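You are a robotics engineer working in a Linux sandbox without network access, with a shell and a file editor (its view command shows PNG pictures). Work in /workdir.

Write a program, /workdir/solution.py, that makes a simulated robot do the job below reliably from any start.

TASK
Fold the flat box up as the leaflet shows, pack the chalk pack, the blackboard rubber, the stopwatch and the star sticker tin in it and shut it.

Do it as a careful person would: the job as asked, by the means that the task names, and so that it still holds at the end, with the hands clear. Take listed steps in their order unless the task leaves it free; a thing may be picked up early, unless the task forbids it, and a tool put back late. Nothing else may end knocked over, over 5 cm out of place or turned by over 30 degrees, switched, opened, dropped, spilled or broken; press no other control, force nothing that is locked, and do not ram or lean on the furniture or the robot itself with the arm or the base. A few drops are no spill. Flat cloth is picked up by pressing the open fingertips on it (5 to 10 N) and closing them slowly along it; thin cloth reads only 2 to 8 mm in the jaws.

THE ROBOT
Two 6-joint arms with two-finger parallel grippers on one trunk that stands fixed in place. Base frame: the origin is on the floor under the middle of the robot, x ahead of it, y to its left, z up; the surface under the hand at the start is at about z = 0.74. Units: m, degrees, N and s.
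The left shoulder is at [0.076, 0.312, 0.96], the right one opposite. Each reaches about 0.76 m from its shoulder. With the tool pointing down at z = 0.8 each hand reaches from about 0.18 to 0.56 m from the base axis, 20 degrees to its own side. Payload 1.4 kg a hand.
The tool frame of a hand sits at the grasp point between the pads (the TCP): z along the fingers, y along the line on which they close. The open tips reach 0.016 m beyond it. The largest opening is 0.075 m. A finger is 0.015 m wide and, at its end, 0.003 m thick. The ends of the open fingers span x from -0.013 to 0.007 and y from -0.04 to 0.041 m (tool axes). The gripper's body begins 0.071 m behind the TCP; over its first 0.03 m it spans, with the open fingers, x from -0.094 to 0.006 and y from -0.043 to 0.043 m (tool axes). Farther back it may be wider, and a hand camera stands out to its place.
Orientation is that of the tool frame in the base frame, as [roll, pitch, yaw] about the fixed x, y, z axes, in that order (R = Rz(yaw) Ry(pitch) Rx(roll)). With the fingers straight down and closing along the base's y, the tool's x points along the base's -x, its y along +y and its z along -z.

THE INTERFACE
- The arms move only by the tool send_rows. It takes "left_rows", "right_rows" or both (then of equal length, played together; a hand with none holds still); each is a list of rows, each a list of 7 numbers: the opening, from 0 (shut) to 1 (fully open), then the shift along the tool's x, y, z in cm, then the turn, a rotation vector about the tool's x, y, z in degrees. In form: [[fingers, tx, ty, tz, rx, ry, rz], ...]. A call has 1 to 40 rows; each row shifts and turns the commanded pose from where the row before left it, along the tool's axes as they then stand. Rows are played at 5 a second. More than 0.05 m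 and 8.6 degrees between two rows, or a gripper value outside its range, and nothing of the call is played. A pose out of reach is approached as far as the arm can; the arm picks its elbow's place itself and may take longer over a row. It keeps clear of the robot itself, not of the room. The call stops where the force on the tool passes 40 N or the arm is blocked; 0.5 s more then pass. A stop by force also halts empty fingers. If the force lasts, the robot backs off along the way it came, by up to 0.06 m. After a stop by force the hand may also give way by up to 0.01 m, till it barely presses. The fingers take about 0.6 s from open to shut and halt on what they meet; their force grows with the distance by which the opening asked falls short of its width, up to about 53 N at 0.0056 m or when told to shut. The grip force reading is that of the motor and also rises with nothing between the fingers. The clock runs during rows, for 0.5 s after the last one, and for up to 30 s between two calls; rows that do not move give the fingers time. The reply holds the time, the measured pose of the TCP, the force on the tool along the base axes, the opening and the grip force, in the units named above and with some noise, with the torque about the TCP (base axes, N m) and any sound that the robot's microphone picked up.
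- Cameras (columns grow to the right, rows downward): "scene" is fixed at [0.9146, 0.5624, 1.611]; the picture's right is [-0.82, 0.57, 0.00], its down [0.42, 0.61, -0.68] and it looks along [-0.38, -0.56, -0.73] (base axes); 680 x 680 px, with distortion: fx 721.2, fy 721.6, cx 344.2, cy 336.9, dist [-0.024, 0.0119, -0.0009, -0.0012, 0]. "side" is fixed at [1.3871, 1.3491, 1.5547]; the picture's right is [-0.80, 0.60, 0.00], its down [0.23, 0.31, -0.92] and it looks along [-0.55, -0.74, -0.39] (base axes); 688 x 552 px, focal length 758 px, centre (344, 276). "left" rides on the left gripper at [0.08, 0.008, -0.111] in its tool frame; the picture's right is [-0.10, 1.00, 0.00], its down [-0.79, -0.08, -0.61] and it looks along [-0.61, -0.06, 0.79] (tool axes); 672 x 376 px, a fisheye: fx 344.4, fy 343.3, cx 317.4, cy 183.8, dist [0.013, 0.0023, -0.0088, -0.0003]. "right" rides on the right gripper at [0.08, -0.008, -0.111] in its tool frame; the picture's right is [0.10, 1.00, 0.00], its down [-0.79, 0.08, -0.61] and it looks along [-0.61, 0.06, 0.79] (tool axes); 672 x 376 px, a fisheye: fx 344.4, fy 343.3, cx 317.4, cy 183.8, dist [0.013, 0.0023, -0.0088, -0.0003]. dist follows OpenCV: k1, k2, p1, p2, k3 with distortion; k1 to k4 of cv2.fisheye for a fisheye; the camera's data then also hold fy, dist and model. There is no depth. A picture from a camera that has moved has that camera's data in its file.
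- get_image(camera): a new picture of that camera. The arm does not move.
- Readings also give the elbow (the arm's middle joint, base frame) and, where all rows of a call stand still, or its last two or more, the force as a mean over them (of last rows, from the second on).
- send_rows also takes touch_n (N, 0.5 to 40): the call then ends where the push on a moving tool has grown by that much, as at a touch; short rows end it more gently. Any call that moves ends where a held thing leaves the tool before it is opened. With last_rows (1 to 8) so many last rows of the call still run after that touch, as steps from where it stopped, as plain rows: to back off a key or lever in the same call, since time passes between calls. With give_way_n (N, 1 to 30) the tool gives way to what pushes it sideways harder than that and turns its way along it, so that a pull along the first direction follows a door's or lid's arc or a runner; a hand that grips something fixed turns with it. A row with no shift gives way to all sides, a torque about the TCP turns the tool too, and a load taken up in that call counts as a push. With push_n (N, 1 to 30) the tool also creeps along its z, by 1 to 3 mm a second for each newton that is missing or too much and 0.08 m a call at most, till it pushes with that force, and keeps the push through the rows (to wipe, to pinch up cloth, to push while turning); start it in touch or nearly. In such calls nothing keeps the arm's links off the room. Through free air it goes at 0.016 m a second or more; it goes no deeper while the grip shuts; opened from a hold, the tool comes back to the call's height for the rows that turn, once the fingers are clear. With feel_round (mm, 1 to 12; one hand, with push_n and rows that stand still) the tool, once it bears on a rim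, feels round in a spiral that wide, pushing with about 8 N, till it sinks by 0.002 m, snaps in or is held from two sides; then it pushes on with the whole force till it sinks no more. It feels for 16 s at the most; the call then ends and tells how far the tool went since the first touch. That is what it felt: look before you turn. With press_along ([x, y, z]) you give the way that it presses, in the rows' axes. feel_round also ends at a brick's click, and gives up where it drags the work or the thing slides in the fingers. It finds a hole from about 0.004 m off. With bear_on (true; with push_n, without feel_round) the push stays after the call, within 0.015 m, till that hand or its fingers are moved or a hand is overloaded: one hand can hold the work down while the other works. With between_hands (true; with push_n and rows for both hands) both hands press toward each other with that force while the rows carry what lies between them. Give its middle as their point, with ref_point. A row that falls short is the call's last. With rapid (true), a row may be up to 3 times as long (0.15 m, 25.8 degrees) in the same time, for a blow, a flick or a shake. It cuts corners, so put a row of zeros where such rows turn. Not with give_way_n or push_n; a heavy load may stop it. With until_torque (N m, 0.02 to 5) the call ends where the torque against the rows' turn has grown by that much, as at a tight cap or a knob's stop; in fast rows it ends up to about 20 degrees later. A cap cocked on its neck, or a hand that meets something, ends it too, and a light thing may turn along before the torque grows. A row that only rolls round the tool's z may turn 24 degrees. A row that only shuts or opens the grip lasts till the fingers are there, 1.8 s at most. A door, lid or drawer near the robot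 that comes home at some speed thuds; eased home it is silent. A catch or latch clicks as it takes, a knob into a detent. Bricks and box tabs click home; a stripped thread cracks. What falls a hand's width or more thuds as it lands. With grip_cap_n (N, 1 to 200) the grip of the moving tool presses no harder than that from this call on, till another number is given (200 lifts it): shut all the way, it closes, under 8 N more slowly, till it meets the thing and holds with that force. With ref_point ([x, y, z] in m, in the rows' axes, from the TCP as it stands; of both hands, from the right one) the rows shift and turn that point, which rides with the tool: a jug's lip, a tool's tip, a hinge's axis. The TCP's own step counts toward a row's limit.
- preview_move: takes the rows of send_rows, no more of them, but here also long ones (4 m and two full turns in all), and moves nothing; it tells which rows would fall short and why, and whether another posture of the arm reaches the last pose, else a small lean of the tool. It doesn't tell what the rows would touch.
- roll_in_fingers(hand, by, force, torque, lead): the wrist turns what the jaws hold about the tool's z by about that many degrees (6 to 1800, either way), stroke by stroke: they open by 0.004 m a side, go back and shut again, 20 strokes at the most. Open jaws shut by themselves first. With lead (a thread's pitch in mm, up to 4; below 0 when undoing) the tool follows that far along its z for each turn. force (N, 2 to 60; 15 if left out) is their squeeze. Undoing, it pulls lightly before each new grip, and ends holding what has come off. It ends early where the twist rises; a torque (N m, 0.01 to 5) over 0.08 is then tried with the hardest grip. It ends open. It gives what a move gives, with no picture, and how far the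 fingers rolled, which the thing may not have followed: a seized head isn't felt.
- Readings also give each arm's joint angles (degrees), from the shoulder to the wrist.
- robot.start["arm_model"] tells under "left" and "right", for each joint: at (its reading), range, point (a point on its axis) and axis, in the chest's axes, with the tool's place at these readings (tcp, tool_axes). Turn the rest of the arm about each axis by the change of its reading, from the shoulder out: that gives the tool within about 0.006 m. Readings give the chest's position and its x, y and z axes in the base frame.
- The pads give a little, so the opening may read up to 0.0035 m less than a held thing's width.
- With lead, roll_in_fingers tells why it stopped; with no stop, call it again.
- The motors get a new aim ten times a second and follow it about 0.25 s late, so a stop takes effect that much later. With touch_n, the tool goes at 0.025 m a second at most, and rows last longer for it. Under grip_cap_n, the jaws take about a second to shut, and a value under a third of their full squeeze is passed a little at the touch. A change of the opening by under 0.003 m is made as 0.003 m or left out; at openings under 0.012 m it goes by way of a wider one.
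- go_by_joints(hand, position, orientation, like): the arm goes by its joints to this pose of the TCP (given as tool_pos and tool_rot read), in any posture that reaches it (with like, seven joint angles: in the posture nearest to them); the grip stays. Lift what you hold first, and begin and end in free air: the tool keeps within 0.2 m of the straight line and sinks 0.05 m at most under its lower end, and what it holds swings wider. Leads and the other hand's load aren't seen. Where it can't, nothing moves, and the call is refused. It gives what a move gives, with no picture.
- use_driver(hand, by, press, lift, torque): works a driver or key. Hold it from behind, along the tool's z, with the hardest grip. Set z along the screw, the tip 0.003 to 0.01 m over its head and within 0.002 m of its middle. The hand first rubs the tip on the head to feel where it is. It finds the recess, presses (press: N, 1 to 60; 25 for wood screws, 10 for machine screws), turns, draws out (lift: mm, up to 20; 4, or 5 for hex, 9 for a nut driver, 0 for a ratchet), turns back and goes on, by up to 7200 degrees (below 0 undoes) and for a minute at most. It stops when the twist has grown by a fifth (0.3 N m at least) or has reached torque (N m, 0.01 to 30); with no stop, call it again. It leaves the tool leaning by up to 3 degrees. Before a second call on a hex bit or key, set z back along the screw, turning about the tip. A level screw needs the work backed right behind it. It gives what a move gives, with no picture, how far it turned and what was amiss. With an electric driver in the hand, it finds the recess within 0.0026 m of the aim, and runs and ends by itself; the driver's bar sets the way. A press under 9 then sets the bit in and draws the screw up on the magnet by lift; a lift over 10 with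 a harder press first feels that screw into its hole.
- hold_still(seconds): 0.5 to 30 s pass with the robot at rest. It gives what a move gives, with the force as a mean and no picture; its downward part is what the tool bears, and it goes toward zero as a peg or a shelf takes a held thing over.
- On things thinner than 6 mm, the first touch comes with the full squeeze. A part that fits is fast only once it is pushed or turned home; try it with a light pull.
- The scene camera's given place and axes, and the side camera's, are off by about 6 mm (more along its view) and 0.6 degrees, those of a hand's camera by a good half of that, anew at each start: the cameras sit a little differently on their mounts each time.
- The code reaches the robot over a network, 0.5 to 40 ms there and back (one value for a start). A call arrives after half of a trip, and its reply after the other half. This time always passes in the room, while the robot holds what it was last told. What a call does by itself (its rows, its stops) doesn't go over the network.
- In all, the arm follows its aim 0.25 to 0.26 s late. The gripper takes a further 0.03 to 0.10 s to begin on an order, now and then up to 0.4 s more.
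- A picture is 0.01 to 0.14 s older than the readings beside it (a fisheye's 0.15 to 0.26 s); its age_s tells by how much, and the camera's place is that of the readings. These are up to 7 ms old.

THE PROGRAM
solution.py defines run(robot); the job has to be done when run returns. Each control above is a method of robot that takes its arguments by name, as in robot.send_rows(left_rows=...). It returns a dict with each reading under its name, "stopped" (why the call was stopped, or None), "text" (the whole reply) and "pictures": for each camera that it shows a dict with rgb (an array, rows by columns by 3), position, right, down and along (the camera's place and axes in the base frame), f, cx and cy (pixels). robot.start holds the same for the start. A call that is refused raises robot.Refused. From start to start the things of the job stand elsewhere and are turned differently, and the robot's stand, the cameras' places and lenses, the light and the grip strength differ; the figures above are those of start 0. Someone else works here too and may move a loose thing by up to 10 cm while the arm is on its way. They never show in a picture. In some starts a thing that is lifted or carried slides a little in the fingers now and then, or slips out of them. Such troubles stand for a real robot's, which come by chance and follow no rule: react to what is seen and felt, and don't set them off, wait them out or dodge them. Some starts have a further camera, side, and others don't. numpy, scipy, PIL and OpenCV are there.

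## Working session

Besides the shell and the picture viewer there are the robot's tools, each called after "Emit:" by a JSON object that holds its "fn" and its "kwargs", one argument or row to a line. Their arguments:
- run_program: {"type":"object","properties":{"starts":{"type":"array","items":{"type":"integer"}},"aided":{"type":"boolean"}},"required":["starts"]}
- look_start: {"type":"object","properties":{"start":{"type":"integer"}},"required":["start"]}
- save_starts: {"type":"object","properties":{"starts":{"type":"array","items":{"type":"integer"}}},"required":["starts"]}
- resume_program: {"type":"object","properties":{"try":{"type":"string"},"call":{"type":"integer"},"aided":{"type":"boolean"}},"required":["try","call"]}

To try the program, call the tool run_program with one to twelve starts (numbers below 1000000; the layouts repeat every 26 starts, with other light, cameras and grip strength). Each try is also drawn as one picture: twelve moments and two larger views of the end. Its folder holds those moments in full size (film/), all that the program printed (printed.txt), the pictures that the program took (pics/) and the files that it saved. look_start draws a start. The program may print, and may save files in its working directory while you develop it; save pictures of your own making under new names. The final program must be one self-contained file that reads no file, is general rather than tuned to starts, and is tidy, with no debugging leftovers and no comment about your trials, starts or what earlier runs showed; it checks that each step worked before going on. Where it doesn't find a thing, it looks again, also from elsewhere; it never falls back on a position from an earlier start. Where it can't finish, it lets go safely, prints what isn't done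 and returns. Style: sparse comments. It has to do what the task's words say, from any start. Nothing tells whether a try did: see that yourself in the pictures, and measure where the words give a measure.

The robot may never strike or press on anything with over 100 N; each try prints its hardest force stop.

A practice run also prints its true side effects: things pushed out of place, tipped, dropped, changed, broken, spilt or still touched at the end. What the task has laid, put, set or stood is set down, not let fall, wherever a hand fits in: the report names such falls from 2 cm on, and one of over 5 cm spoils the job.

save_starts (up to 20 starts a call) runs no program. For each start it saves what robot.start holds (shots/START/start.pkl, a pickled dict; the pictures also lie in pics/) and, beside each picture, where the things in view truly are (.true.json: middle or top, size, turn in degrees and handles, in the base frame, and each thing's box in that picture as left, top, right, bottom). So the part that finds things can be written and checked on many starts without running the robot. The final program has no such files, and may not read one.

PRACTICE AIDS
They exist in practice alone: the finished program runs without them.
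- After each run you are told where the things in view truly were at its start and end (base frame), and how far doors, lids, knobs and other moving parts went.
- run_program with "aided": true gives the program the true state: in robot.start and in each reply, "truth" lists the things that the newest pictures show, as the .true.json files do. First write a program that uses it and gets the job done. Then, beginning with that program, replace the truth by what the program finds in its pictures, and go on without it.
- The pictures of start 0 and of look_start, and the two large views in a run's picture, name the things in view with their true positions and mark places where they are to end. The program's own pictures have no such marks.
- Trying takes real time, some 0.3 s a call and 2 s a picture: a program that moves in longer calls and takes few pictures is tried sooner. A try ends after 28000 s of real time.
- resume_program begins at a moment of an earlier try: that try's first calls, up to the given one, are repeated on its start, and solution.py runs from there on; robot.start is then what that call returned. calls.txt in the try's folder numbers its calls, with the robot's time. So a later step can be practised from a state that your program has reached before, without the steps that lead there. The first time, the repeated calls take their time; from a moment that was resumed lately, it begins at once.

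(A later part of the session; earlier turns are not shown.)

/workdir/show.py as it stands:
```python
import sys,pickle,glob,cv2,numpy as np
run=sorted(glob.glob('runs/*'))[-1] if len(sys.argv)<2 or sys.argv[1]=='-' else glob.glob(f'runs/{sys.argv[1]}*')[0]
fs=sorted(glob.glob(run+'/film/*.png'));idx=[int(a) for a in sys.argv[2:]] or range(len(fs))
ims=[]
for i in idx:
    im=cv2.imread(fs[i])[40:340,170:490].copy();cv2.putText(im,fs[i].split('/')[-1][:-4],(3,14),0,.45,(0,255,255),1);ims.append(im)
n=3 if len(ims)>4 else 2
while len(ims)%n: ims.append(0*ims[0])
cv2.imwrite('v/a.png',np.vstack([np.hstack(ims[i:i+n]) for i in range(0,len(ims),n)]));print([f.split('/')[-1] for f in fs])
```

```bash
cd /workdir && grep -n "^def " steps.py && sed -n '/^def raise_back/,$p' steps.py | head -330
```

```text
2:def hold(b,arm,p,R,N=24):
4:def unhold(arm,h=.09):
6:def push(b,hinge,out,L,th,R0,F,h=13,lean=None):
11:def finger_points():
16:def touch(b,p,n,R,up,room,F):
20:def ear(b,s,sy,ths,ph,R,F,r=33,depth=14):
24:def pick_holder(b,arm,sweep,spots,boxes,N=12):
31:def press(a,N=24): return [a.but(.012*Z),a,a.but(force=-N*Z)]
32:def ear_plans(b,k,top):
45:def fold_ear(b,k,goal=135):
63:def yz(b,y,z,a,w,finger,cam,F=(0,0),g=None):
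67:def front_plan(b,cam):
91:def fold_front(b):
103:def about(aim,p,axis,deg):
105:def crease_front(b,top=50):
118:def fold_front(b):
134:def bear(b,arm,spot,N):
140:def side_plan(b,k,cam,y,top,lean0=10):
148:def overfold(b,k,top=152,F=22):
166:def snd(b): return [l for l in b.reply['text'].split('\n') if 'click' in l or 'sound' in l or 'heard' in l]
167:def moved(aim,old,new):
169:def raise_back(b,top=65):
188:def carry(b,arm,origin,yaw):
192:def face_grip(k,p,e,t,flip):
196:def lid_plan(b,P,k,T,cands,lids):
207:def fold_lid_flap(b,P,k,tops,wait=20):
220:def crease_back(b,top=80):
235:def take_front(b,H,x=-20,cam=180,lean=0):
237:def let_go(b,H,w=.03):
239:def refold_ear(b,P,k,top=154):
244:def crease_lid(b,top):
259:def pick_wall(b,H,S):
264:def fold_lid_flap(b,P,k,tops,wait=20):
277:def lid_plan(b,P,k,T,cands,lids,other=None):
289:def fold_lid_flap(b,P,k,tops,wait=20,keep=False):
304:def lid_pusher(b,cam,x=20,leans=(20,0,-5)):
314:def close_lid(b,P,H):
326:def pick_wall(b,H,S):
330:def pick_wall(b,H,S):
334:def lid_state(box,t):
336:def tuck_driver(b,cam,x=25):
343:def close_lid(b,P,H):
353:def close_lid(b,P,H):
362:def clamp_aim(box,s,t,wing,F,cam,back,gap=0,along=100,out=20):
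369:def clamp_plan(b,box):
381:def clamp_lid(b):
394:def pack_item(b,name,things):
413:def precrease(b,top=133):
425:def lid_state(box,t):
427:def clamp_aim(box,s,t,wing,F,cam,back,gap=0,along=100,out=20):
434:def clamp_lid(b,F=8):
443:def clamp_aim(box,s,t,wing,F,cam,back,gap=0,along=110,out=20):
454:def clamp_plan(b,box):
466:def clamp_lid(b,F=8):
482:def tuck_in(b,x=-25):
501:def clamp_lid(b,F=8):
514:def tuck_in(b,x=-20):
def raise_back(b,top=65):
    L,R=b.left,b.right;box=b.box;g=L.aim.but(force=0*Z)
    up=about(g,box.point((0,-86.5,0)),box.R@X,8).but(.03*Z);best=[]
    angles=[(a,0) for a in(10,25,40,55,70,85)]+[(90,a) for a in np.linspace(10,top,5)]
    for cam in(0,90,180,270):
      for y,tw,ln in[(y,tw,ln) for y in(200,240) for tw in(0,25) for ln in(35,45)]:
        R0=attitude(cam+tw,ln,tw)
        def at(a,l,F=0,R0=R0,y=y):
            f=box.folded({'back':a,'lid':l});t=a+l
            return Aim(f.point((np.interp(t,[10,80],[120,105]),y,np.interp(t,[10,80],[-12,-5])),'lid'),box.R@R0,0,F*f.frame('lid')[0]@Z)
        under=box.aim((120,y,7),R0);path=[under]+[at(a,l,np.interp(a+l,[20,80,110],[1.5,2,3])) for a,l in angles]
        S=Sweep(R,path);m=min(S.room.min(),S.gap_to(Sweep(L,[g,up])).min()-.01)
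        m=min(m,min((box.folded({'back':a,'lid':l}).distance(S.balls[i+1,20:])-RADII[20:]).min() for i,(a,l) in enumerate(angles))+.005)
        best.append((m,path,at,(cam,y,tw,ln,I(1000*np.array([S.room.min(),S.gap_to(Sweep(L,[g,up])).min()])))))
    m,path,at,info=max(best,key=lambda x:x[0]);print(info,round(m*1000))
    out=path[0].but(box.R@X*.04);travel(b,{R:out.but(.07*Z)},[box]);R.move(out)
    L.move(up);b.st('lifted',L);R.move(path[0]);L.move(g,g.but(force=-12*Z));b.st('set',L,R)
    R.move(*path[1:7]);b.st('back',R);R.move(*path[7:]);b.wait(5);b.st('lid',L,R)
    R.move(at(90,top/2,1.5),at(70,top/2,1),at(50,top/2),at(40,top/2-5),at(40,top/2-5).but(box.R@X*.05+.04*Z));b.st('off',L,R)
def carry(b,arm,origin,yaw):
    g=arm.aim.but(force=0*Z);old=b.box
    boxes=[Box(old.origin+(np.array(origin)-old.origin)*t,old.yaw+(yaw-old.yaw)*t,old.angles) for t in np.linspace(0,1,6)]
    arm.move(g,*[moved(g,old,x).but(.004*Z) for x in boxes],moved(g,old,boxes[-1]).but(force=-8*Z));b.locate();b.st('carried',arm)
def face_grip(k,p,e,t,flip):
    out=PANELS[k][1];z=-(out*np.sin(np.radians(t))+e*np.cos(np.radians(t)));y=flip*Z
    return np.array([*p,MID]),np.column_stack([np.cross(y,z),y,z])
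BODY=[5,6,7,8,9]+list(range(15,35))
def lid_plan(b,P,k,T,cands,lids):
    best=[];a0=b.box.angles
    for c in cands:
      for dl in lids:
        pp,Rg=face_grip(k,*c)
        def state(a,dl=dl): return b.box.folded({k:a,'back':a0['back']+dl*.5*a/T,'lid':a0['lid']+dl*.5*a/T})
        def f(a,w=0,pp=pp,Rg=Rg,state=state): return state(a).aim(pp,Rg,w,name=k)
        A=np.linspace(0,T,6);pre=f(0,60);pre=pre.but(-.04*pre.R[:,2]);S=Sweep(P,[f(a) for a in A]+[pre])
        m=min(S.room.min(),min((state(a).distance(S.balls[i,BODY],skip=(k,))-RADII[BODY]).min() for i,a in enumerate(A))+.004)
        best.append((min(m,.02)-abs(dl)*5e-5,f,pre,S,(c[0],c[2:],dl,round(m*1000))))
    return max(best,key=lambda x:x[0])
def fold_lid_flap(b,P,k,tops,wait=20):
    sx=-1 if 'left' in k else 1;H=b.left if P is b.right else b.right
    c=[((x,316),X,t,f) for x in(-20,20) for t in(45,60,75,90,105) for f in(1,-1)] if k=='tuck' else[((sx*116,y),Y,t,f) for y in(235,255) for t in(40,50,60,70,90) for f in(1,-1)]
    for T in tops:
        m,f,pre,S,info=lid_plan(b,P,k,T,c,(-30,-45,-60) if k=='tuck' else(0,-25))
        if m>.003: break
    h,mh=pick_holder(b,H,S,[(x,y) for x in(-60,0,60) for y in(-50,-10,30)],[b.box]);print(k,T,info,I(b.box.local(h.p)),round(mh*1000))
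    travel(b,{P:pre,H:h.but(.07*Z)},[b.box]);bear(b,H,h,12)
    P.move(f(0,60),step=.012);P.move(*[f(0,w) for w in(45,30,15,0,0,0)]);b.st('grip',P)
    P.move(*[f(a) for a in np.linspace(0,T,16)]);b.st('top',P,H);b.wait(wait);r=T*.57
    e=f(r,40);e.p=b.box.folded({k:r}).aim(*[b.box.local(f(0).p,k),np.eye(3)],name=k).p;e.R=b.box.folded({k:r}).frame(k)[0]@b.box.frame(k)[0].T@f(0).R
    P.move(*[f(a) for a in np.linspace(T,r,5)],e.but(width=0),*[e.but(width=w) for w in(.01,.025,.04,.04)],e.but(-.04*e.R[:,2]))
    H.move(*unhold(H));b.box=b.box.folded({k:r});b.locate();b.st('off')
def crease_back(b,top=80):
    L,R=b.left,b.right;box=b.box;c=[];piv=box.point((0,86.5,MID));ax=-box.R@X
    for T in(top,top-10,top-20):
      for cam in(-90,90):
        for lean in(25,33,40,47):
            g=box.aim((101.5,66 if cam<0 else 70,22),attitude(cam,lean,-90));path=[about(g,piv,ax,a) for a in np.linspace(0,T,15)];pre=g.but(-.045*g.R[:,2],width=.035)
            S=Sweep(R,[pre]+path[::2]);m=min(S.room.min(),Sweep(R,[g]).gap_from(box,BEHIND_FINGERS)[0]+.003)
            c.append((min(m,.01)-(top-T)*.0005,g,pre,path,T,(cam,lean,T,round(m*1000))))
    m,g,pre,path,T,info=max(c,key=lambda x:x[0]);print(info)
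    travel(b,{R:pre},[box]);R.move(g.but(width=.035),step=.012);R.move(*[g.but(width=w) for w in(.025,.012,0,0,0)]);b.st('grip',R)
    F=lambda a:np.interp(a,[0,15],[4,11])*(box.R@[0,.25*np.interp(a,[30,60],[1,0]),-1])
    P=[p.but(force=F(a)) for p,a in zip(path,np.linspace(0,T,15))]
    for i in(0,5,10): R.move(*P[i:i+5]);b.st('tip',R)
    b.wait(10);R.move(*[p.but(force=-4*Z) for p in path[::-1]],g);b.st('back',R)
    return g
def take_front(b,H,x=-20,cam=180,lean=0):
    g=b.box.aim((x,-83,22),attitude(cam,lean,180),40);travel(b,{H:g.but(-.05*g.R[:,2])},[b.box]);H.move(g,*[g.but(width=w) for w in(.03,.02,.01,0,0,0)],g.but(width=0,force=-6*Z))
def let_go(b,H,w=.03):
    g=H.aim.but(force=0*Z);H.move(g,*[g.but(width=x) for x in(.012,.02,w,w)],g.but(-.06*g.R[:,2],width=w))
def refold_ear(b,P,k,top=154):
    sc,_,f,f0,S,info=[x for x in ear_plans(b,k,top) if x[1] is P][0];print(k,info)
    travel(b,{P:f(f0,45).but(.04*Z)},[b.box]);P.move(f(f0,45),step=.012)
    P.move(*[f(f0,w) for w in(35,25,10,0,0,0)]);P.move(*[f(a).but(force=-8*Z) for a in np.linspace(f0,top,12)]);b.st('top',P);b.wait(25);b.st('top',P)
    P.move(*[f(a).but(force=-8*Z) for a in np.linspace(top,top*.58,9)]);let_go(b,P);b.box=b.box.folded({k:top*.58});b.locate();b.st('off')
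def crease_lid(b,top):
    L,R=b.left,b.right;box=b.box;B=box.angles['back'];best=[];angles=np.linspace(0,90-B+top,12);state=lambda l:box.folded({'back':min(90,B+l),'lid':max(0,B+l-90)})
    for cam in(0,90,180,270):
      for y,tw,ln in[(y,tw,ln) for y in(210,240) for tw in(0,25,50) for ln in(25,35,45)]:
        R0=attitude(cam+tw,ln,tw)
        def at(l,gap=0,x=None,R0=R0,y=y):
            f=state(l);t=B+l
            return Aim(f.point((x or np.interp(t,[10,80],[120,105]),y,np.interp(t,[10,80],[-14,-5])-gap),'lid'),box.R@R0,0)
        path=[at(0,12,165),at(0,12)]+[at(l) for l in angles]
        S=Sweep(R,path);m=min(S.room.min(),S.gap_to(Sweep(L,[L.aim])).min()-.01)
        m=min(m,min((state(l).distance(S.balls[i+2,20:])-RADII[20:]).min() for i,l in enumerate(angles))+.005)
        best.append((m,path,at,(cam,y,tw,ln)))
    m,path,at,info=max(best,key=lambda x:x[0]);print(info,round(m*1000))
    travel(b,{R:path[0].but(.03*Z)},[box]);R.move(*path);b.wait(10);b.st('lid',R)
    R.move(*[at(l) for l in np.linspace(angles[-1],85-B,5)],at(75-B,5),at(75-B,5,165));b.pic('scene');b.locate();b.st('off')
def pick_wall(b,H,S):
    c=[b.box.aim((x,-83,24),attitude(cam,l,0),40) for x in(-70,-35,0,35,70) for cam in(0,180) for l in(-35,-20,0,20,35)]
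    c+=[b.box.aim((s*101.5,y,24),attitude(cam,l,90),40) for s in(-1,1) for y in(-50,0) for cam in(90,-90) for l in(-35,-20,0)]
    W=Sweep(H,c);m=np.min([W.room+.005,W.gap_to(S)-.008,Sweep(H,[a.but(-.05*a.R[:,2]) for a in c]).gap_to(S)-.008,W.gap_from(b.box,BEHIND_FINGERS)+.012],0)
    j=np.argmax(m);return c[j],m[j]
def fold_lid_flap(b,P,k,tops,wait=20):
    sx=-1 if 'left' in k else 1;H=b.left if P is b.right else b.right
    c=[((x,316),X,t,f) for x in(-20,20) for t in(45,60,75,90,105) for f in(1,-1)] if k=='tuck' else[((sx*116,y),Y,t,f) for y in(235,255) for t in(40,50,60,70,90) for f in(1,-1)]
    for T in tops:
        m,f,pre,S,info=lid_plan(b,P,k,T,c,(-30,-45,-60) if k=='tuck' else(0,-25,20))
        if m>.003: break
    h,mh=pick_wall(b,H,S);print(k,T,info,I(b.box.local(h.p)),round(mh*1000))
    travel(b,{P:pre,H:h.but(-.05*h.R[:,2])},[b.box]);H.move(h,*[h.but(width=w) for w in(.03,.02,.01,0,0,0)],h.but(width=0,force=-6*Z))
    P.move(f(0,60),step=.012);P.move(*[f(0,w) for w in(45,30,15,0,0,0)]);b.st('grip',P)
    P.move(*[f(a) for a in np.linspace(0,T,16)]);b.st('top',P,H);b.wait(wait);r=T*.57
    e=f(r,40);e.p=b.box.folded({k:r}).aim(*[b.box.local(f(0).p,k),np.eye(3)],name=k).p;e.R=b.box.folded({k:r}).frame(k)[0]@b.box.frame(k)[0].T@f(0).R
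    P.move(*[f(a) for a in np.linspace(T,r,5)],e.but(width=0),*[e.but(width=w) for w in(.01,.025,.04,.04)],e.but(-.04*e.R[:,2]))
    let_go(b,H);b.box=b.box.folded({k:r});b.pic('scene');b.locate();b.st('off')
def lid_plan(b,P,k,T,cands,lids,other=None):
    best=[];a0=b.box.angles
    for c in cands:
      for dl in lids:
        pp,Rg=face_grip(k,*c)
        def state(a,dl=dl): return b.box.folded({k:a,'back':a0['back']+dl*.7*a/T,'lid':a0['lid']+dl*.3*a/T})
        def f(a,w=0,pp=pp,Rg=Rg,state=state): return state(a).aim(pp,Rg,w,name=k)
        A=np.linspace(0,T,6);pre=f(0,50);pre=pre.but(-.035*pre.R[:,2]);end=b.box.folded({k:T*.58}).aim(pp,Rg,0,name=k);S=Sweep(P,[f(a) for a in A]+[pre,end,end.but(-.035*end.R[:,2],width=.04)])
        m=min(S.room.min(),min((state(a).distance(S.balls[i,BODY],skip=(k,))-RADII[BODY]).min() for i,a in enumerate(A))+.004)
        if other is not None and m>0: m=min(m,S.gap_to(other).min()-.012)
        best.append((min(m,.02)-abs(dl)*5e-5,f,pre,end,S,(c[0],c[2:],dl,round(m*1000))))
    return max(best,key=lambda x:x[0])
def fold_lid_flap(b,P,k,tops,wait=20,keep=False):
    sx=-1 if 'left' in k else 1;H=b.left if P is b.right else b.right
    c=[((x,318),X,t,f) for x in(-20,20) for t in(30,45,60,75,90,105) for f in(1,-1)] if k=='tuck' else[((sx*117,y),Y,t,f) for y in(225,250) for t in(40,55,70,90) for f in(1,-1)]
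    for T in tops:
        m,f,pre,e,S,info=lid_plan(b,P,k,T,c,(-20,0,20) if k=='tuck' else(0,20,40),Sweep(H,[H.aim]) if keep else None)
        if m>.003: break
    print(k,T,info)
    if keep: travel(b,{P:pre},[b.box])
    else:
        h,mh=pick_wall(b,H,S);print(I(b.box.local(h.p)),round(mh*1000))
        travel(b,{P:pre,H:h.but(-.05*h.R[:,2])},[b.box]);H.move(h,*[h.but(width=w) for w in(.03,.02,.01,0,0,0)],h.but(width=0,force=-6*Z))
    P.move(f(0,50),step=.012);P.move(*[f(0,w) for w in(35,20,10,0,0,0)]);b.st('grip',P)
    P.move(*[f(a) for a in np.linspace(0,T,16)]);b.st('top',P,H);b.wait(wait);r=T*.58
    P.move(*[f(a) for a in np.linspace(T,r,5)],e,*[e.but(width=w) for w in(.01,.025,.04,.04)],e.but(-.035*e.R[:,2],width=.04))
    b.box=b.box.folded({k:r});b.pic('scene');b.locate();b.st('off')
def lid_pusher(b,cam,x=20,leans=(20,0,-5)):
    box=b.box;B=box.angles['back'];l0=box.angles['lid']
    def state(t): return box.folded({'back':min(90,t-l0),'lid':max(l0,t-90)})
    def at(t,gap=0,F=0):
        f=state(t);lean=np.interp(t,[46,90,120],leans);R=box.R@attitude(cam,lean,-90);A=f.frame('lid')[0]
        d=R[:,2] if t<90+lean else -A[:,1]
        n=-A[:,2] if t>=90+lean else unit(np.cross(d,-box.R@X))
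        if n@A[:,2]>0: n=-n
        return Aim(f.point((x,299,0),'lid')+np.interp(t,[110,170],[.022,.055])*d+n*(np.interp(t,[90,140],[5.5,1])+gap)*MM,R,0,-F*n)
    return at,B+l0
def close_lid(b,P,H):
    best=[]
    for cam in range(0,360,90):
        at,t0=lid_pusher(b,cam);S=Sweep(P,[at(t0,15).but(.04*Z)]+[at(t) for t in np.linspace(t0,180,8)])
        best.append((min(S.room.min(),Sweep(P,[at(118)]).gap_to(Sweep(H,[H.aim]))[0]-.01),cam,at))
    m,cam,at=max(best,key=lambda x:x[0]);print(cam,round(m*1000))
    travel(b,{P:at(t0,15).but(.04*Z)},[b.box]);P.move(at(t0,15),*[at(t,0,1.5) for t in np.linspace(t0,70,4)]);b.st('70',P);b.pic('scene')
    for t in(80,90,100,110,118): P.move(at(t,0,1.5));b.st(str(t),P)
    g=H.aim.but(force=0*Z);H.move(g,*[g.but(width=x) for x in(.012,.02,.02)],g.but(.04*Z,width=.02),g.but(.08*Z+b.box.R@[-.1,-.02,0],width=0));b.st('free',P)
    return at

FRONT=('front','top','inner','left front ear','right front ear')
def pick_wall(b,H,S):
    c=[b.box.aim((x,-83,24),attitude(cam,l,0),40) for x in(-75,-50,-25,0,25,50,75) for cam in(0,180) for l in(-35,-20,0,20,35)]
    W=Sweep(H,c);m=np.min([W.room+.005,W.gap_to(S)-.008,Sweep(H,[a.but(-.05*a.R[:,2]) for a in c]).gap_to(S)-.008,W.gap_from(b.box,skip=FRONT)+.008],0)
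    j=np.argmax(m);return c[j],m[j]
def pick_wall(b,H,S):
    c=[b.box.aim((x,-83,24),attitude(cam,l,0),40) for x in(-75,-50,-25,0,25,50,75) for cam in(0,180) for l in(-35,-20,0,20,35)]
    W=Sweep(H,c);own=W.gap_from(b.box,skip=FRONT);m=np.min([W.room+.005,W.gap_to(S)-.008,Sweep(H,[a.but(-.05*a.R[:,2]) for a in c]).gap_to(S)-.008,np.where(own<.006,-1,own)],0)
    j=np.argmax(m);return c[j],m[j]
def lid_state(box,t):
    l0=box.angles['lid'];return box.folded({'back':min(89,t-l0),'lid':max(l0,t-89)})
def tuck_driver(b,cam,x=25):
    box=b.box
    def at(t,gap=0,F=0,r=12,tuck=None,lean=None):
        f=lid_state(box,t).folded({'tuck':tuck or box.angles['tuck']+F});lean=np.interp(t,[46,90,130,160],[15,5,5,25]) if lean is None else lean
        A=f.frame('lid')[0];tip=f.point((x,298.5+r,-1.5-gap),'tuck');rad=unit(box.point((x,86.5,np.interp(t,[70,100],[0,50])))-tip)
        return Aim(tip,box.R@attitude(cam,lean,-90),0,F*(rad+.3*A[:,2]))
    return at
def close_lid(b,P,H):
    best=[];t0=b.box.angles['back']+b.box.angles['lid']
    for cam in range(0,360,90):
        at=tuck_driver(b,cam);S=Sweep(P,[at(t0,15).but(.04*Z)]+[at(t,0,6) for t in np.linspace(t0,160,8)])
        best.append((min(S.room.min(),Sweep(P,[at(112)]).gap_to(Sweep(H,[H.aim]))[0]-.01,Sweep(P,[at(t0,15)]).gap_from(b.box)[0]),cam,at))
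    m,cam,at=max(best,key=lambda x:x[0]);print(cam,round(m*1000))
    travel(b,{P:at(t0,15).but(.04*Z)},[b.box]);P.move(at(t0,15),at(t0),at(t0+8,0,1.5),at(t0+16,0,3),at(t0+24,0,4));b.st('70',P);b.pic('scene')
    for t in(80,90,100,112): P.move(at(t,0,np.interp(t,[70,100],[4,6])));b.st(str(t),P)
    g=H.aim.but(force=0*Z);H.move(g,*[g.but(width=x) for x in(.012,.02,.02)],g.but(.04*Z,width=.02),g.but(.08*Z+b.box.R@[-.1,-.02,0],width=0));b.st('free',P)
    return at
def close_lid(b,P,H):
    best=[];t0=b.box.angles['back']+b.box.angles['lid']
    for cam in(0,180):
        at=tuck_driver(b,cam,50);S=Sweep(P,[at(t0,15).but(.04*Z)]+[at(t,0,6) for t in np.linspace(t0,160,8)])
        best.append((min(S.room.min(),Sweep(P,[at(92,0,6)]).gap_to(Sweep(H,[H.aim]))[0]-.01),cam,at))
    m,cam,at=max(best,key=lambda x:x[0]);print(cam,round(m*1000))
    travel(b,{P:at(t0,15).but(.04*Z)},[b.box]);P.move(at(t0,15),at(t0),at(t0+8,0,1.5),at(t0+16,0,3),at(t0+24,0,4),at(80,0,5),at(92,0,6));b.pic('scene');b.st('92',P)
    g=H.aim.but(force=0*Z);H.move(g,*[g.but(width=x) for x in(.012,.02,.02)],g.but(.04*Z,width=.02));travel(b,{H:parking(H)[1]},[lid_state(b.box,92)]);b.st('free',P)
    return at
def clamp_aim(box,s,t,wing,F,cam,back,gap=0,along=100,out=20):
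    k='right wing' if s>0 else 'left wing';f=lid_state(box,t).folded({k:wing});n=-f.frame(k)[0][:,2];A=f.frame('lid')[0]
    z=box.R@unit(np.array([-s*np.tan(np.radians(out)),np.tan(np.radians(back)),-1]))
    x=unit(np.cross(n,z));x*=np.sign(x@box.R@Y)*cam
    tip=f.point((s*(97.5+15),136.1+along,-2.5-gap),k)
    drive=A[:,2]*np.interp(t,[50,90,130],[0,1,1.7])-A[:,1]*np.interp(t,[50,75,120,135],[0,2,2,1.2])
    return Aim(tip,np.column_stack([x,np.cross(z,x),z]),0,(-n*F+drive)*(F>0))
def clamp_plan(b,box):
    t0=box.angles['back']+box.angles['lid'];plan={}
    for arm,s in((b.left,-1),(b.right,1)):
        best=[];w0=box.angles['right wing' if s>0 else 'left wing']
        for cam in(1,-1):
          for out in(20,30):
            for b0,b1 in[(b0,b1) for b0 in(0,15,30,42) for b1 in(0,10,20) if b1<=b0]:
                at=lambda t,wing,F,gap=0,cam=cam,b0=b0,b1=b1,s=s,out=out:clamp_aim(box,s,t,wing,F,cam,np.interp(t,[t0,140],[b0,b1]),gap,out=out)
                S=Sweep(arm,[at(t0,w0,0,25)]+[at(t,92,10) for t in np.linspace(t0,158,6)])
                best.append((min(S.room.min(),.02)-(b0+b1+out)*5e-5,at,(arm.name,cam,out,b0,b1,round(1000*S.room.min()))))
        plan[arm]=max(best,key=lambda x:x[0])
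    return plan
def clamp_lid(b):
    L,R=b.left,b.right;box=b.box;t0=box.angles['back']+box.angles['lid'];plan=clamp_plan(b,box);print([p[2] for p in plan.values()])
    at={a:p[1] for a,p in plan.items()};w0={L:box.angles['left wing'],R:box.angles['right wing']}
    travel(b,{a:at[a](t0,w0[a],0,25) for a in at},[box])
    b.move({a:[at[a](t0,w0[a],0,6),at[a](t0,w0[a],0),at[a](t0,80,4),at[a](t0,88,8),at[a](t0,90,10)] for a in at},step=.03);b.st('clamp',L,R)
    for T in([60,70,80],[90,100,110],[118,126],[134],[142],[150],[158]):
        b.move({a:[at[a](t,np.interp(t,[110,126],[90,96]),np.interp(t,[110,126,142,158],[10,12,12,9])) for t in T] for a in at},step=.04);b.st(str(T[-1]),L,R)
    b.pic('scene')
    b.move({a:[at[a](158,90,0),at[a](158,90,0,20),at[a](158,90,0,20).but(.06*Z)] for a in at});b.st('off');b.wait(5);b.pic('scene');b.st('later')
class Block:
    def __init__(s,centre,yaw,size): s.centre,s.yaw,s.size=np.array(centre,float),yaw,np.array(size,float);s.R=turn(Z,yaw)
    def distance(s,p): return np.linalg.norm(np.maximum(np.abs((p-s.centre)@s.R)-s.size/2,0),axis=-1)
SLOTS={'star sticker tin':(56,36),'stopwatch':(54,-28),'blackboard rubber':(-37,37),'chalk pack':(-37,-30)}
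def pack_item(b,name,things):
    L=b.left;it=things[name];box=b.box;round_=name in('star sticker tin',);w=it.size[1] if name!='stopwatch' else .05;c=[]
    e0=it.yaw+(90 if name=='stopwatch' else 0);others=[o for k,o in things.items() if k!=name]
    for de in(range(0,360,30) if round_ else(0,180) if name!='stopwatch' else(-30,0,30,150,180,210)):
      for lam in(-15,0,10,20,28):
        for sg in(0,-8,8,-14,14):
          for pc in(0,180):
            bottom=it.centre-Z*it.size[2]/2;h=.006+abs(sg)*.0003
            pick=Aim(bottom+h*Z,turn(heading(e0+de),sg)@attitude(e0+de,lam,e0+de),w+.016)
            put=box.aim((*SLOTS[name],3.5+1000*h),attitude(pc,lam,pc),1000*w+7)
            c.append((pick,put,abs(sg)*4e-4+abs(lam)*5e-5,(de,lam,sg,pc)))
    A=Sweep(L,[x[0] for x in c]);B=Sweep(L,[x[1] for x in c]);U=Sweep(L,[x[0].but(.07*Z) for x in c]);V=Sweep(L,[x[1].but(.07*Z) for x in c])
    m=np.min([A.room,B.room,U.room,V.room,B.gap_from(box)+.006]+[S.gap_from(o)+.006 for o in others for S in(A,B)],0)
    j=np.argmax(np.minimum(m,.012)-[x[2] for x in c]);pick,put=c[j][:2]
    travel(b,{L:pick.but(.07*Z)},[box]);L.move(pick.but(.02*Z),pick,pick,step=.015)
    L.move(*[pick.but(width=0)]*8,grip_cap_n=12);0
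    up=put.but(.062*Z,width=0);L.move(pick.but(.04*Z,width=0),pick.but(.07*Z-.025*X,width=0));travel(b,{L:up},[Grown(box,.03)]);L.move(put.but(.01*Z,width=0),put.but(width=0),put.but(width=0),step=.015)
    L.move(put,put,put,put.but(.07*Z),step=.015)
    things[name]=Block(box.point((*SLOTS[name],3+500*it.size[2])),box.yaw,(max(it.size[:2]),w,it.size[2]))
def precrease(b,top=133):
    L,R=b.left,b.right;best=[]
    for cam in(0,180):
        at,t0=lid_pusher(b,cam,50,(25,0,-5));S=Sweep(R,[at(t0,15).but(.04*Z)]+[at(t) for t in np.linspace(t0,top,6)])
        best.append((min(S.room.min(),S.gap_to(Sweep(L,[L.aim])).min()-.01),cam,at))
    m,cam,at=max(best,key=lambda x:x[0]);print(cam,round(m*1000))
    travel(b,{R:at(t0,15).but(.04*Z)},[b.box]);R.move(at(t0,15),*[at(t,0,2) for t in np.linspace(t0,top,12)]);b.pic('scene');b.st('top',R);b.wait(25)
    R.move(*[at(t,0,1) for t in np.linspace(top,80,8)],at(70),at(65,10),at(65,10).but(.05*Z));b.pic('scene');b.locate();b.st('off')

class Grown:
    def __init__(s,t,r): s.t,s.r=t,r
    def distance(s,p): return s.t.distance(p)-s.r
def lid_state(box,t):
    B0,l0=box.angles['back'],box.angles['lid'];B=min(90,B0+(t-B0-l0)*.77);return box.folded({'back':B,'lid':t-B})
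def clamp_aim(box,s,t,wing,F,cam,back,gap=0,along=100,out=20):
    k='right wing' if s>0 else 'left wing';f=lid_state(box,t).folded({k:wing});n=-f.frame(k)[0][:,2];A=f.frame('lid')[0]
    z=box.R@unit(np.array([-s*np.tan(np.radians(out)),np.tan(np.radians(back)),-1]))
    x=unit(np.cross(n,z));x*=np.sign(x@box.R@Y)*cam
    tip=f.point((s*(97.5+17),136.1+along,-2.5-gap),k)-box.R@Y*np.interp(t,[100,150],[0,.014])
    drive=-box.R@Y*np.interp(t,[60,100,125],[0,1,1])-Z*np.interp(t,[75,100,125,150],[0,2.5,2.5,3])
    return Aim(tip,np.column_stack([x,np.cross(z,x),z]),0,(-n*F+drive)*(F>0))
def clamp_lid(b,F=8):
    L,R=b.left,b.right;box=b.box;t0=box.angles['back']+box.angles['lid'];plan=clamp_plan(b,box);print([p[2] for p in plan.values()])
    at={a:p[1] for a,p in plan.items()};w0={L:box.angles['left wing'],R:box.angles['right wing']}
    travel(b,{a:at[a](t0,w0[a],0,25) for a in at},[box])
    b.move({a:[at[a](t0,w0[a],0,6),at[a](t0,w0[a],0),at[a](t0,80,3),at[a](t0,86,5)] for a in at},step=.03);b.st('clamp',L,R)
    for T in([65,72,80],[90,100,110],[118,126],[134],[142],[150],[158]):
        b.move({a:[at[a](t,np.interp(t,[90,120],[86,93]),np.interp(t,[80,120,142,158],[5,F,F,F-2])) for t in T] for a in at},step=.04);b.st(str(T[-1]),L,R)
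    b.pic('scene');return at
SHUT_AT=156
def clamp_aim(box,s,t,wing,F,cam,back,gap=0,along=110,out=20):
    k='right wing' if s>0 else 'left wing';f=lid_state(box,t).folded({k:wing});n=-f.frame(k)[0][:,2]
    z=box.R@unit(np.array([-s*np.tan(np.radians(out)),np.tan(np.radians(back)),-1]))
    tip=f.point((s*(97.5+17),136.1+along,-(2.5 if s<0 else .5)-gap),k)-box.R@Y*np.interp(t,[100,150],[0,.005])
    drive=-box.R@Y*np.interp(t,[60,100,125],[0,.7,.7])-Z*np.interp(t,[75,100,125,150],[0,2,2,2.5])
    if s<0:
        x=unit(np.cross(n,z));x*=np.sign(x@box.R@Y)*cam
        return Aim(tip,np.column_stack([x,np.cross(z,x),z]),0,(-n*F+drive)*(F>0))
    e=lid_state(box,SHUT_AT).folded({k:92});c=e.point((72,136.1+46,0),'lid')-e.point((114.5,136.1+along,0),k);w=np.linalg.norm(c);c=unit(c/w+Z*np.interp(t,[60,120],[.25,0]))
    z=unit(z-(z@c)*c);y=c*np.sign(np.cross(c,z)@(-box.R@X))
    return Aim(tip,np.column_stack([np.cross(y,z),y,z]),w,(-n*F+drive)*(F>0),at=[.006,-w/2*np.sign(y@c),.0135])
def clamp_plan(b,box):
    t0=box.angles['back']+box.angles['lid'];plan={}
    for arm,s in((b.left,-1),(b.right,1)):
        best=[];w0=box.angles['right wing' if s>0 else 'left wing']
        for cam in(1,-1):
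          for out in(20,30):
            for b0,b1 in[(b0,b1) for b0 in(0,15,30,42) for b1 in(0,10,20) if b1<=b0]:
                at=lambda t,wing,F,gap=0,cam=cam,b0=b0,b1=b1,s=s,out=out:clamp_aim(box,s,t,wing,F,cam,np.interp(t,[t0,140],[b0,b1]),gap,out=out)
                S=Sweep(arm,[at(t0,w0,0,25)]+[at(t,92,10) for t in np.linspace(t0,158,6)])
                best.append((min(S.room.min(),.02)-(b0+b1+out)*5e-5,at,(arm.name,cam,out,b0,b1,round(1000*S.room.min()))))
        plan[arm]=max(best,key=lambda x:x[0])
    return plan
def clamp_lid(b,F=8):
    L,R=b.left,b.right;box=b.box;t0=box.angles['back']+box.angles['lid'];plan=clamp_plan(b,box);print([p[2] for p in plan.values()])
    at={a:p[1] for a,p in plan.items()};w0={L:box.angles['left wing'],R:box.angles['right wing']}
    pre={a:at[a](t0,w0[a],0).but(box.R@X*-a.side*.035) for a in at}
    travel(b,pre,[box])
    b.move({a:[at[a](t0,w0[a],0,6),at[a](t0,w0[a],0),at[a](t0,80,3),at[a](t0,86,5)] for a in at},step=.03);b.st('clamp',L,R)
    for T in([65,72,80,90,100,110],[118,126,134,142],[150,SHUT_AT]):
        b.move({a:[at[a](t,np.interp(t,[90,120],[86,93]),np.interp(t,[80,120,142,158],[5,F,F,F-2])) for t in T] for a in at},step=.04);b.st(str(T[-1]),L,R)
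    e=lid_state(box,SHUT_AT).folded({'left wing':92,'right wing':92})
    d=np.mean([a.tip(a.aim.at)-e.point((-a.side*114.5,246.1,0),a.name+' wing') for a in at],0);print('drift',I(1000*box.R.T@d))
    alpha=180-SHUT_AT+np.degrees(d[2]/.11);d[2]=0
    b.box=Box(box.origin+d,box.yaw,e.angles).folded({'lid':90-alpha})
    rear=np.array([0,-R.aim.at[1],.0145]);hold=Aim(R.tip(rear),R.aim.R,R.aim.width,-6*Z,rear);print(I(b.box.local(hold.p,'lid')))
    R.move(hold.but(p=hold.p-.002*Z,force=R.aim.force*[1,1,0]-6*Z))
    hold=R.aim.but(force=-6*Z);away=L.aim.but(force=0*Z)
    b.move({R:[hold,hold.but(R=turn(Z,15)@hold.R)],L:[away,away.but(-.025*box.R@X)]});b.st('handed',R);b.pic('scene')
def tuck_in(b,x=-25):
    L,R=b.left,b.right;box=b.box;l0=box.angles['lid'];best=[]
    for cam in(0,180):
      for lean in(15,25,35):
        def at(l,tuck,F,gap=0,cam=cam,lean=lean):
            f=box.folded({'lid':l,'tuck':tuck});return Aim(f.point((x,298.5+25,-2-gap),'tuck'),box.R@attitude(cam,lean,-90),0,F*f.frame('tuck')[0][:,2])
        S=Sweep(L,[at(l0,71,0,18),at(l0,100,5),at(80,100,5)]);best.append((min(S.room.min(),S.gap_to(Sweep(R,[R.aim])).min()-.01,.015)-lean*1e-4,at,(cam,lean,round(1000*S.room.min()))))
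    m,at,info=max(best,key=lambda x:x[0]);print(info,round(m*1000))
    travel(b,{L:at(l0,71,0,18)},[box])
    L.move(at(l0,71,0),at(l0,85,3),at(l0,103,6));b.st('tuck',L,R);h=R.aim
    def down(l): return h.but(Z*-.046*np.radians(l-l0),force=-Z*np.interp(l,[l0,l0+5],[6,10]))
    for ls in([l0+3,72,75],[78,80]):
        b.move({L:[at(l,104,6).but(force=at(l,104,6).force-Z) for l in ls],R:[down(l) for l in ls]});b.st('down',L,R)
    b.pic('scene');a=L.aim.but(force=0*Z);L.move(a,a.but(-.015*box.R@Y+.01*Z));b.st('in',R)
    b.box=box.folded({'lid':80,'tuck':92});p=b.box.aim((x,280,-1),np.eye(3),name='lid');p.R=a.R;p.width=0
    L.move(a.but(-.015*box.R@Y+.05*Z),p.but(.02*Z),p)
    q=Aim(box.point((x,-57,52.5)),a.R,0,-8*Z);L.move(q,q.but(force=-15*Z),step=.008);b.st('home',L,R);print(snd(b))
```

```bash
cd /workdir && sed -n '500,540p' steps.py; cat runs/061_start14/printed.txt | head -30; cat runs/061_start14/calls.txt | tail -45 | cut -c1-200; python show.py 061
```

```text
SHUT_AT=157
def clamp_lid(b,F=8):
    L,R=b.left,b.right;box=b.box;t0=box.angles['back']+box.angles['lid'];plan=clamp_plan(b,box)
    at={a:p[1] for a,p in plan.items()};w0={L:box.angles['left wing'],R:box.angles['right wing']}
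    pre={a:at[a](t0,w0[a],0).but(box.R@X*-a.side*.035) for a in at}
    travel(b,pre,[box])
    b.move({a:[at[a](t0,w0[a],0,6),at[a](t0,w0[a],0),at[a](t0,80,3),at[a](t0,86,5)]+[at[a](t,np.interp(t,[90,120],[86,93]),np.interp(t,[80,120,142,158],[5,F,F,F-2])) for t in(65,72,80,90,100,110,118,126,134,142,150,SHUT_AT)] for a in at},step=.04);b.st('clamped',L,R)
    e=lid_state(box,SHUT_AT).folded({'left wing':92,'right wing':92})
    d=np.mean([a.tip(a.aim.at)-e.point((-a.side*114.5,246.1,0),a.name+' wing') for a in at],0);print('drift',I(1000*box.R.T@d))
    b.locate();box=b.box
    rear=np.array([0,-R.aim.at[1],.0145]);hold=Aim(R.tip(rear),R.aim.R,R.aim.width,-5*Z,rear);print(I(b.box.local(hold.p,'lid')))
    R.move(hold.but(force=R.aim.force*[1,1,0]-5*Z))
    hold=R.aim.but(force=-5*Z);away=L.aim.but(force=0*Z)
    b.move({R:[hold,hold.but(R=turn(Z,15)@hold.R)],L:[away,away.but(-.025*box.R@X)]});b.st('handed',R)
def tuck_in(b,x=-20):
    L,R=b.left,b.right;box=b.box;l0=box.angles['lid'];best=[];fwd=-box.R@Y
    for cam in(0,180):
      for lean in(0,5,10,15):
        def at(y,z,F=0,cam=cam,lean=lean): return box.aim((x,y,z),attitude(cam,lean,-90),0,(0,F,0))
        S=Sweep(L,[at(-103,70),at(-70,70,4),at(-75,56,4)]);best.append((min(S.room.min(),S.gap_to(Sweep(R,[R.aim])).min()-.01,.015)-abs(lean-15)*3e-4,at,(cam,lean,round(1000*S.room.min()))))
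    m,at,info=max(best,key=lambda x:x[0]);print(info,round(m*1000))
    travel(b,{L:at(-103,70)},[box]);h=R.aim
    b.move({L:[at(-92,70),at(-82,70,2),at(-71,70,4)],R:[h,h.but(force=-5*Z+fwd),h.but(force=-6*Z+2.5*fwd)]});b.st('tuck',L,R)
    def down(l): return h.but(Z*-.042*np.radians(l-l0),force=2.5*fwd-Z*np.interp(l,[l0,l0+8],[6,13]))
    for l,y,z in((68,-72,67),(75,-73,61),(82,-75,56)):
        b.move({L:[at(y,z,4)],R:[down(l)]});b.st('down',L,R)
    b.pic('scene');a=L.aim.but(force=0*Z);b.move({L:[a,a.but(.012*fwd+.005*Z)],R:[R.aim.but(force=-12*Z)]});b.st('in',R)
    p=box.aim((x,-57,70),attitude(info[0]),0)
    L.move(a.but(.012*fwd+.04*Z),p.but(.025*Z),p)
    q=p.but(-.0175*Z,force=-8*Z);L.move(q,q.but(force=-15*Z),step=.008);b.st('home',L,R);print(snd(b))
    R.move(R.aim.but(force=0*Z),R.aim.but(.06*Z,force=0*Z));b.wait(10);b.st('held',L);L.move(*unhold(L));b.st('off');b.wait(20);b.st('later');b.pic('scene')
folding up the right side at (384,-133,225)
    right 12 26 5
^^^^^^^^^^^^^^^^^^^^^^^^^^^^^^^^^^^^^^^^^^^^
  File "solution.py", line 224, in move
    self.bot.move({self: aims}, **options)
    ~~~~~~~~~~~~~^^^^^^^^^^^^^^^^^^^^^^^^^
  File "solution.py", line 300, in move
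    raise Again(text)
<run_path>.Again: left hand would fall short: row 12, 13, 14 (row 12: the arm would meet the other arm; short by 0.03 m and 6.0 degrees; no clear posture reaches the last pose from here; it does with the tool turned by [-28.0, 8.0, -9.0] degrees about the base axes)

133 180.7 s get_image
134 181.8 s hold_still
135 181.8 s get_image
136 182.4 s preview_move
137 188.5 s send_rows
138 188.5 s preview_move
139 189.9 s send_rows
140 190.9 s hold_still
141 190.9 s get_image
142 191.0 s preview_move
143 193.1 s send_rows
144 193.2 s preview_move
145 194.5 s send_rows
146 194.5 s preview_move
147 198.1 s send_rows
148 198.1 s preview_move
149 198.8 s send_rows
150 200.3 s hold_still
151 200.4 s preview_move
152 201.1 s send_rows
153 202.6 s hold_still
154 202.7 s preview_move
155 203.5 s send_rows
156 205.0 s hold_still
157 235.6 s hold_still
158 235.6 s preview_move
159 238.7 s send_rows
160 238.8 s preview_move
161 240.9 s send_rows
162 240.9 s get_image
163 242.0 s hold_still
164 242.0 s get_image
165 243.0 s hold_still
166 243.1 s get_image
167 243.7 s preview_move
168 248.3 s send_rows
169 248.3 s preview_move
170 250.2 s send_rows
171 250.3 s get_image
172 251.0 s preview_move
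173 254.7 s send_rows
174 255.8 s hold_still
175 255.8 s get_image
176 256.6 s preview_move
177 259.4 s send_rows
['00_0s.png', '01_24s.png', '02_40s.png', '03_52s.png', '04_72s.png', '05_92s.png', '06_110s.png', '07_131s.png', '08_160s.png', '09_180s.png', '10_236s.png', '11_259s.png']
```

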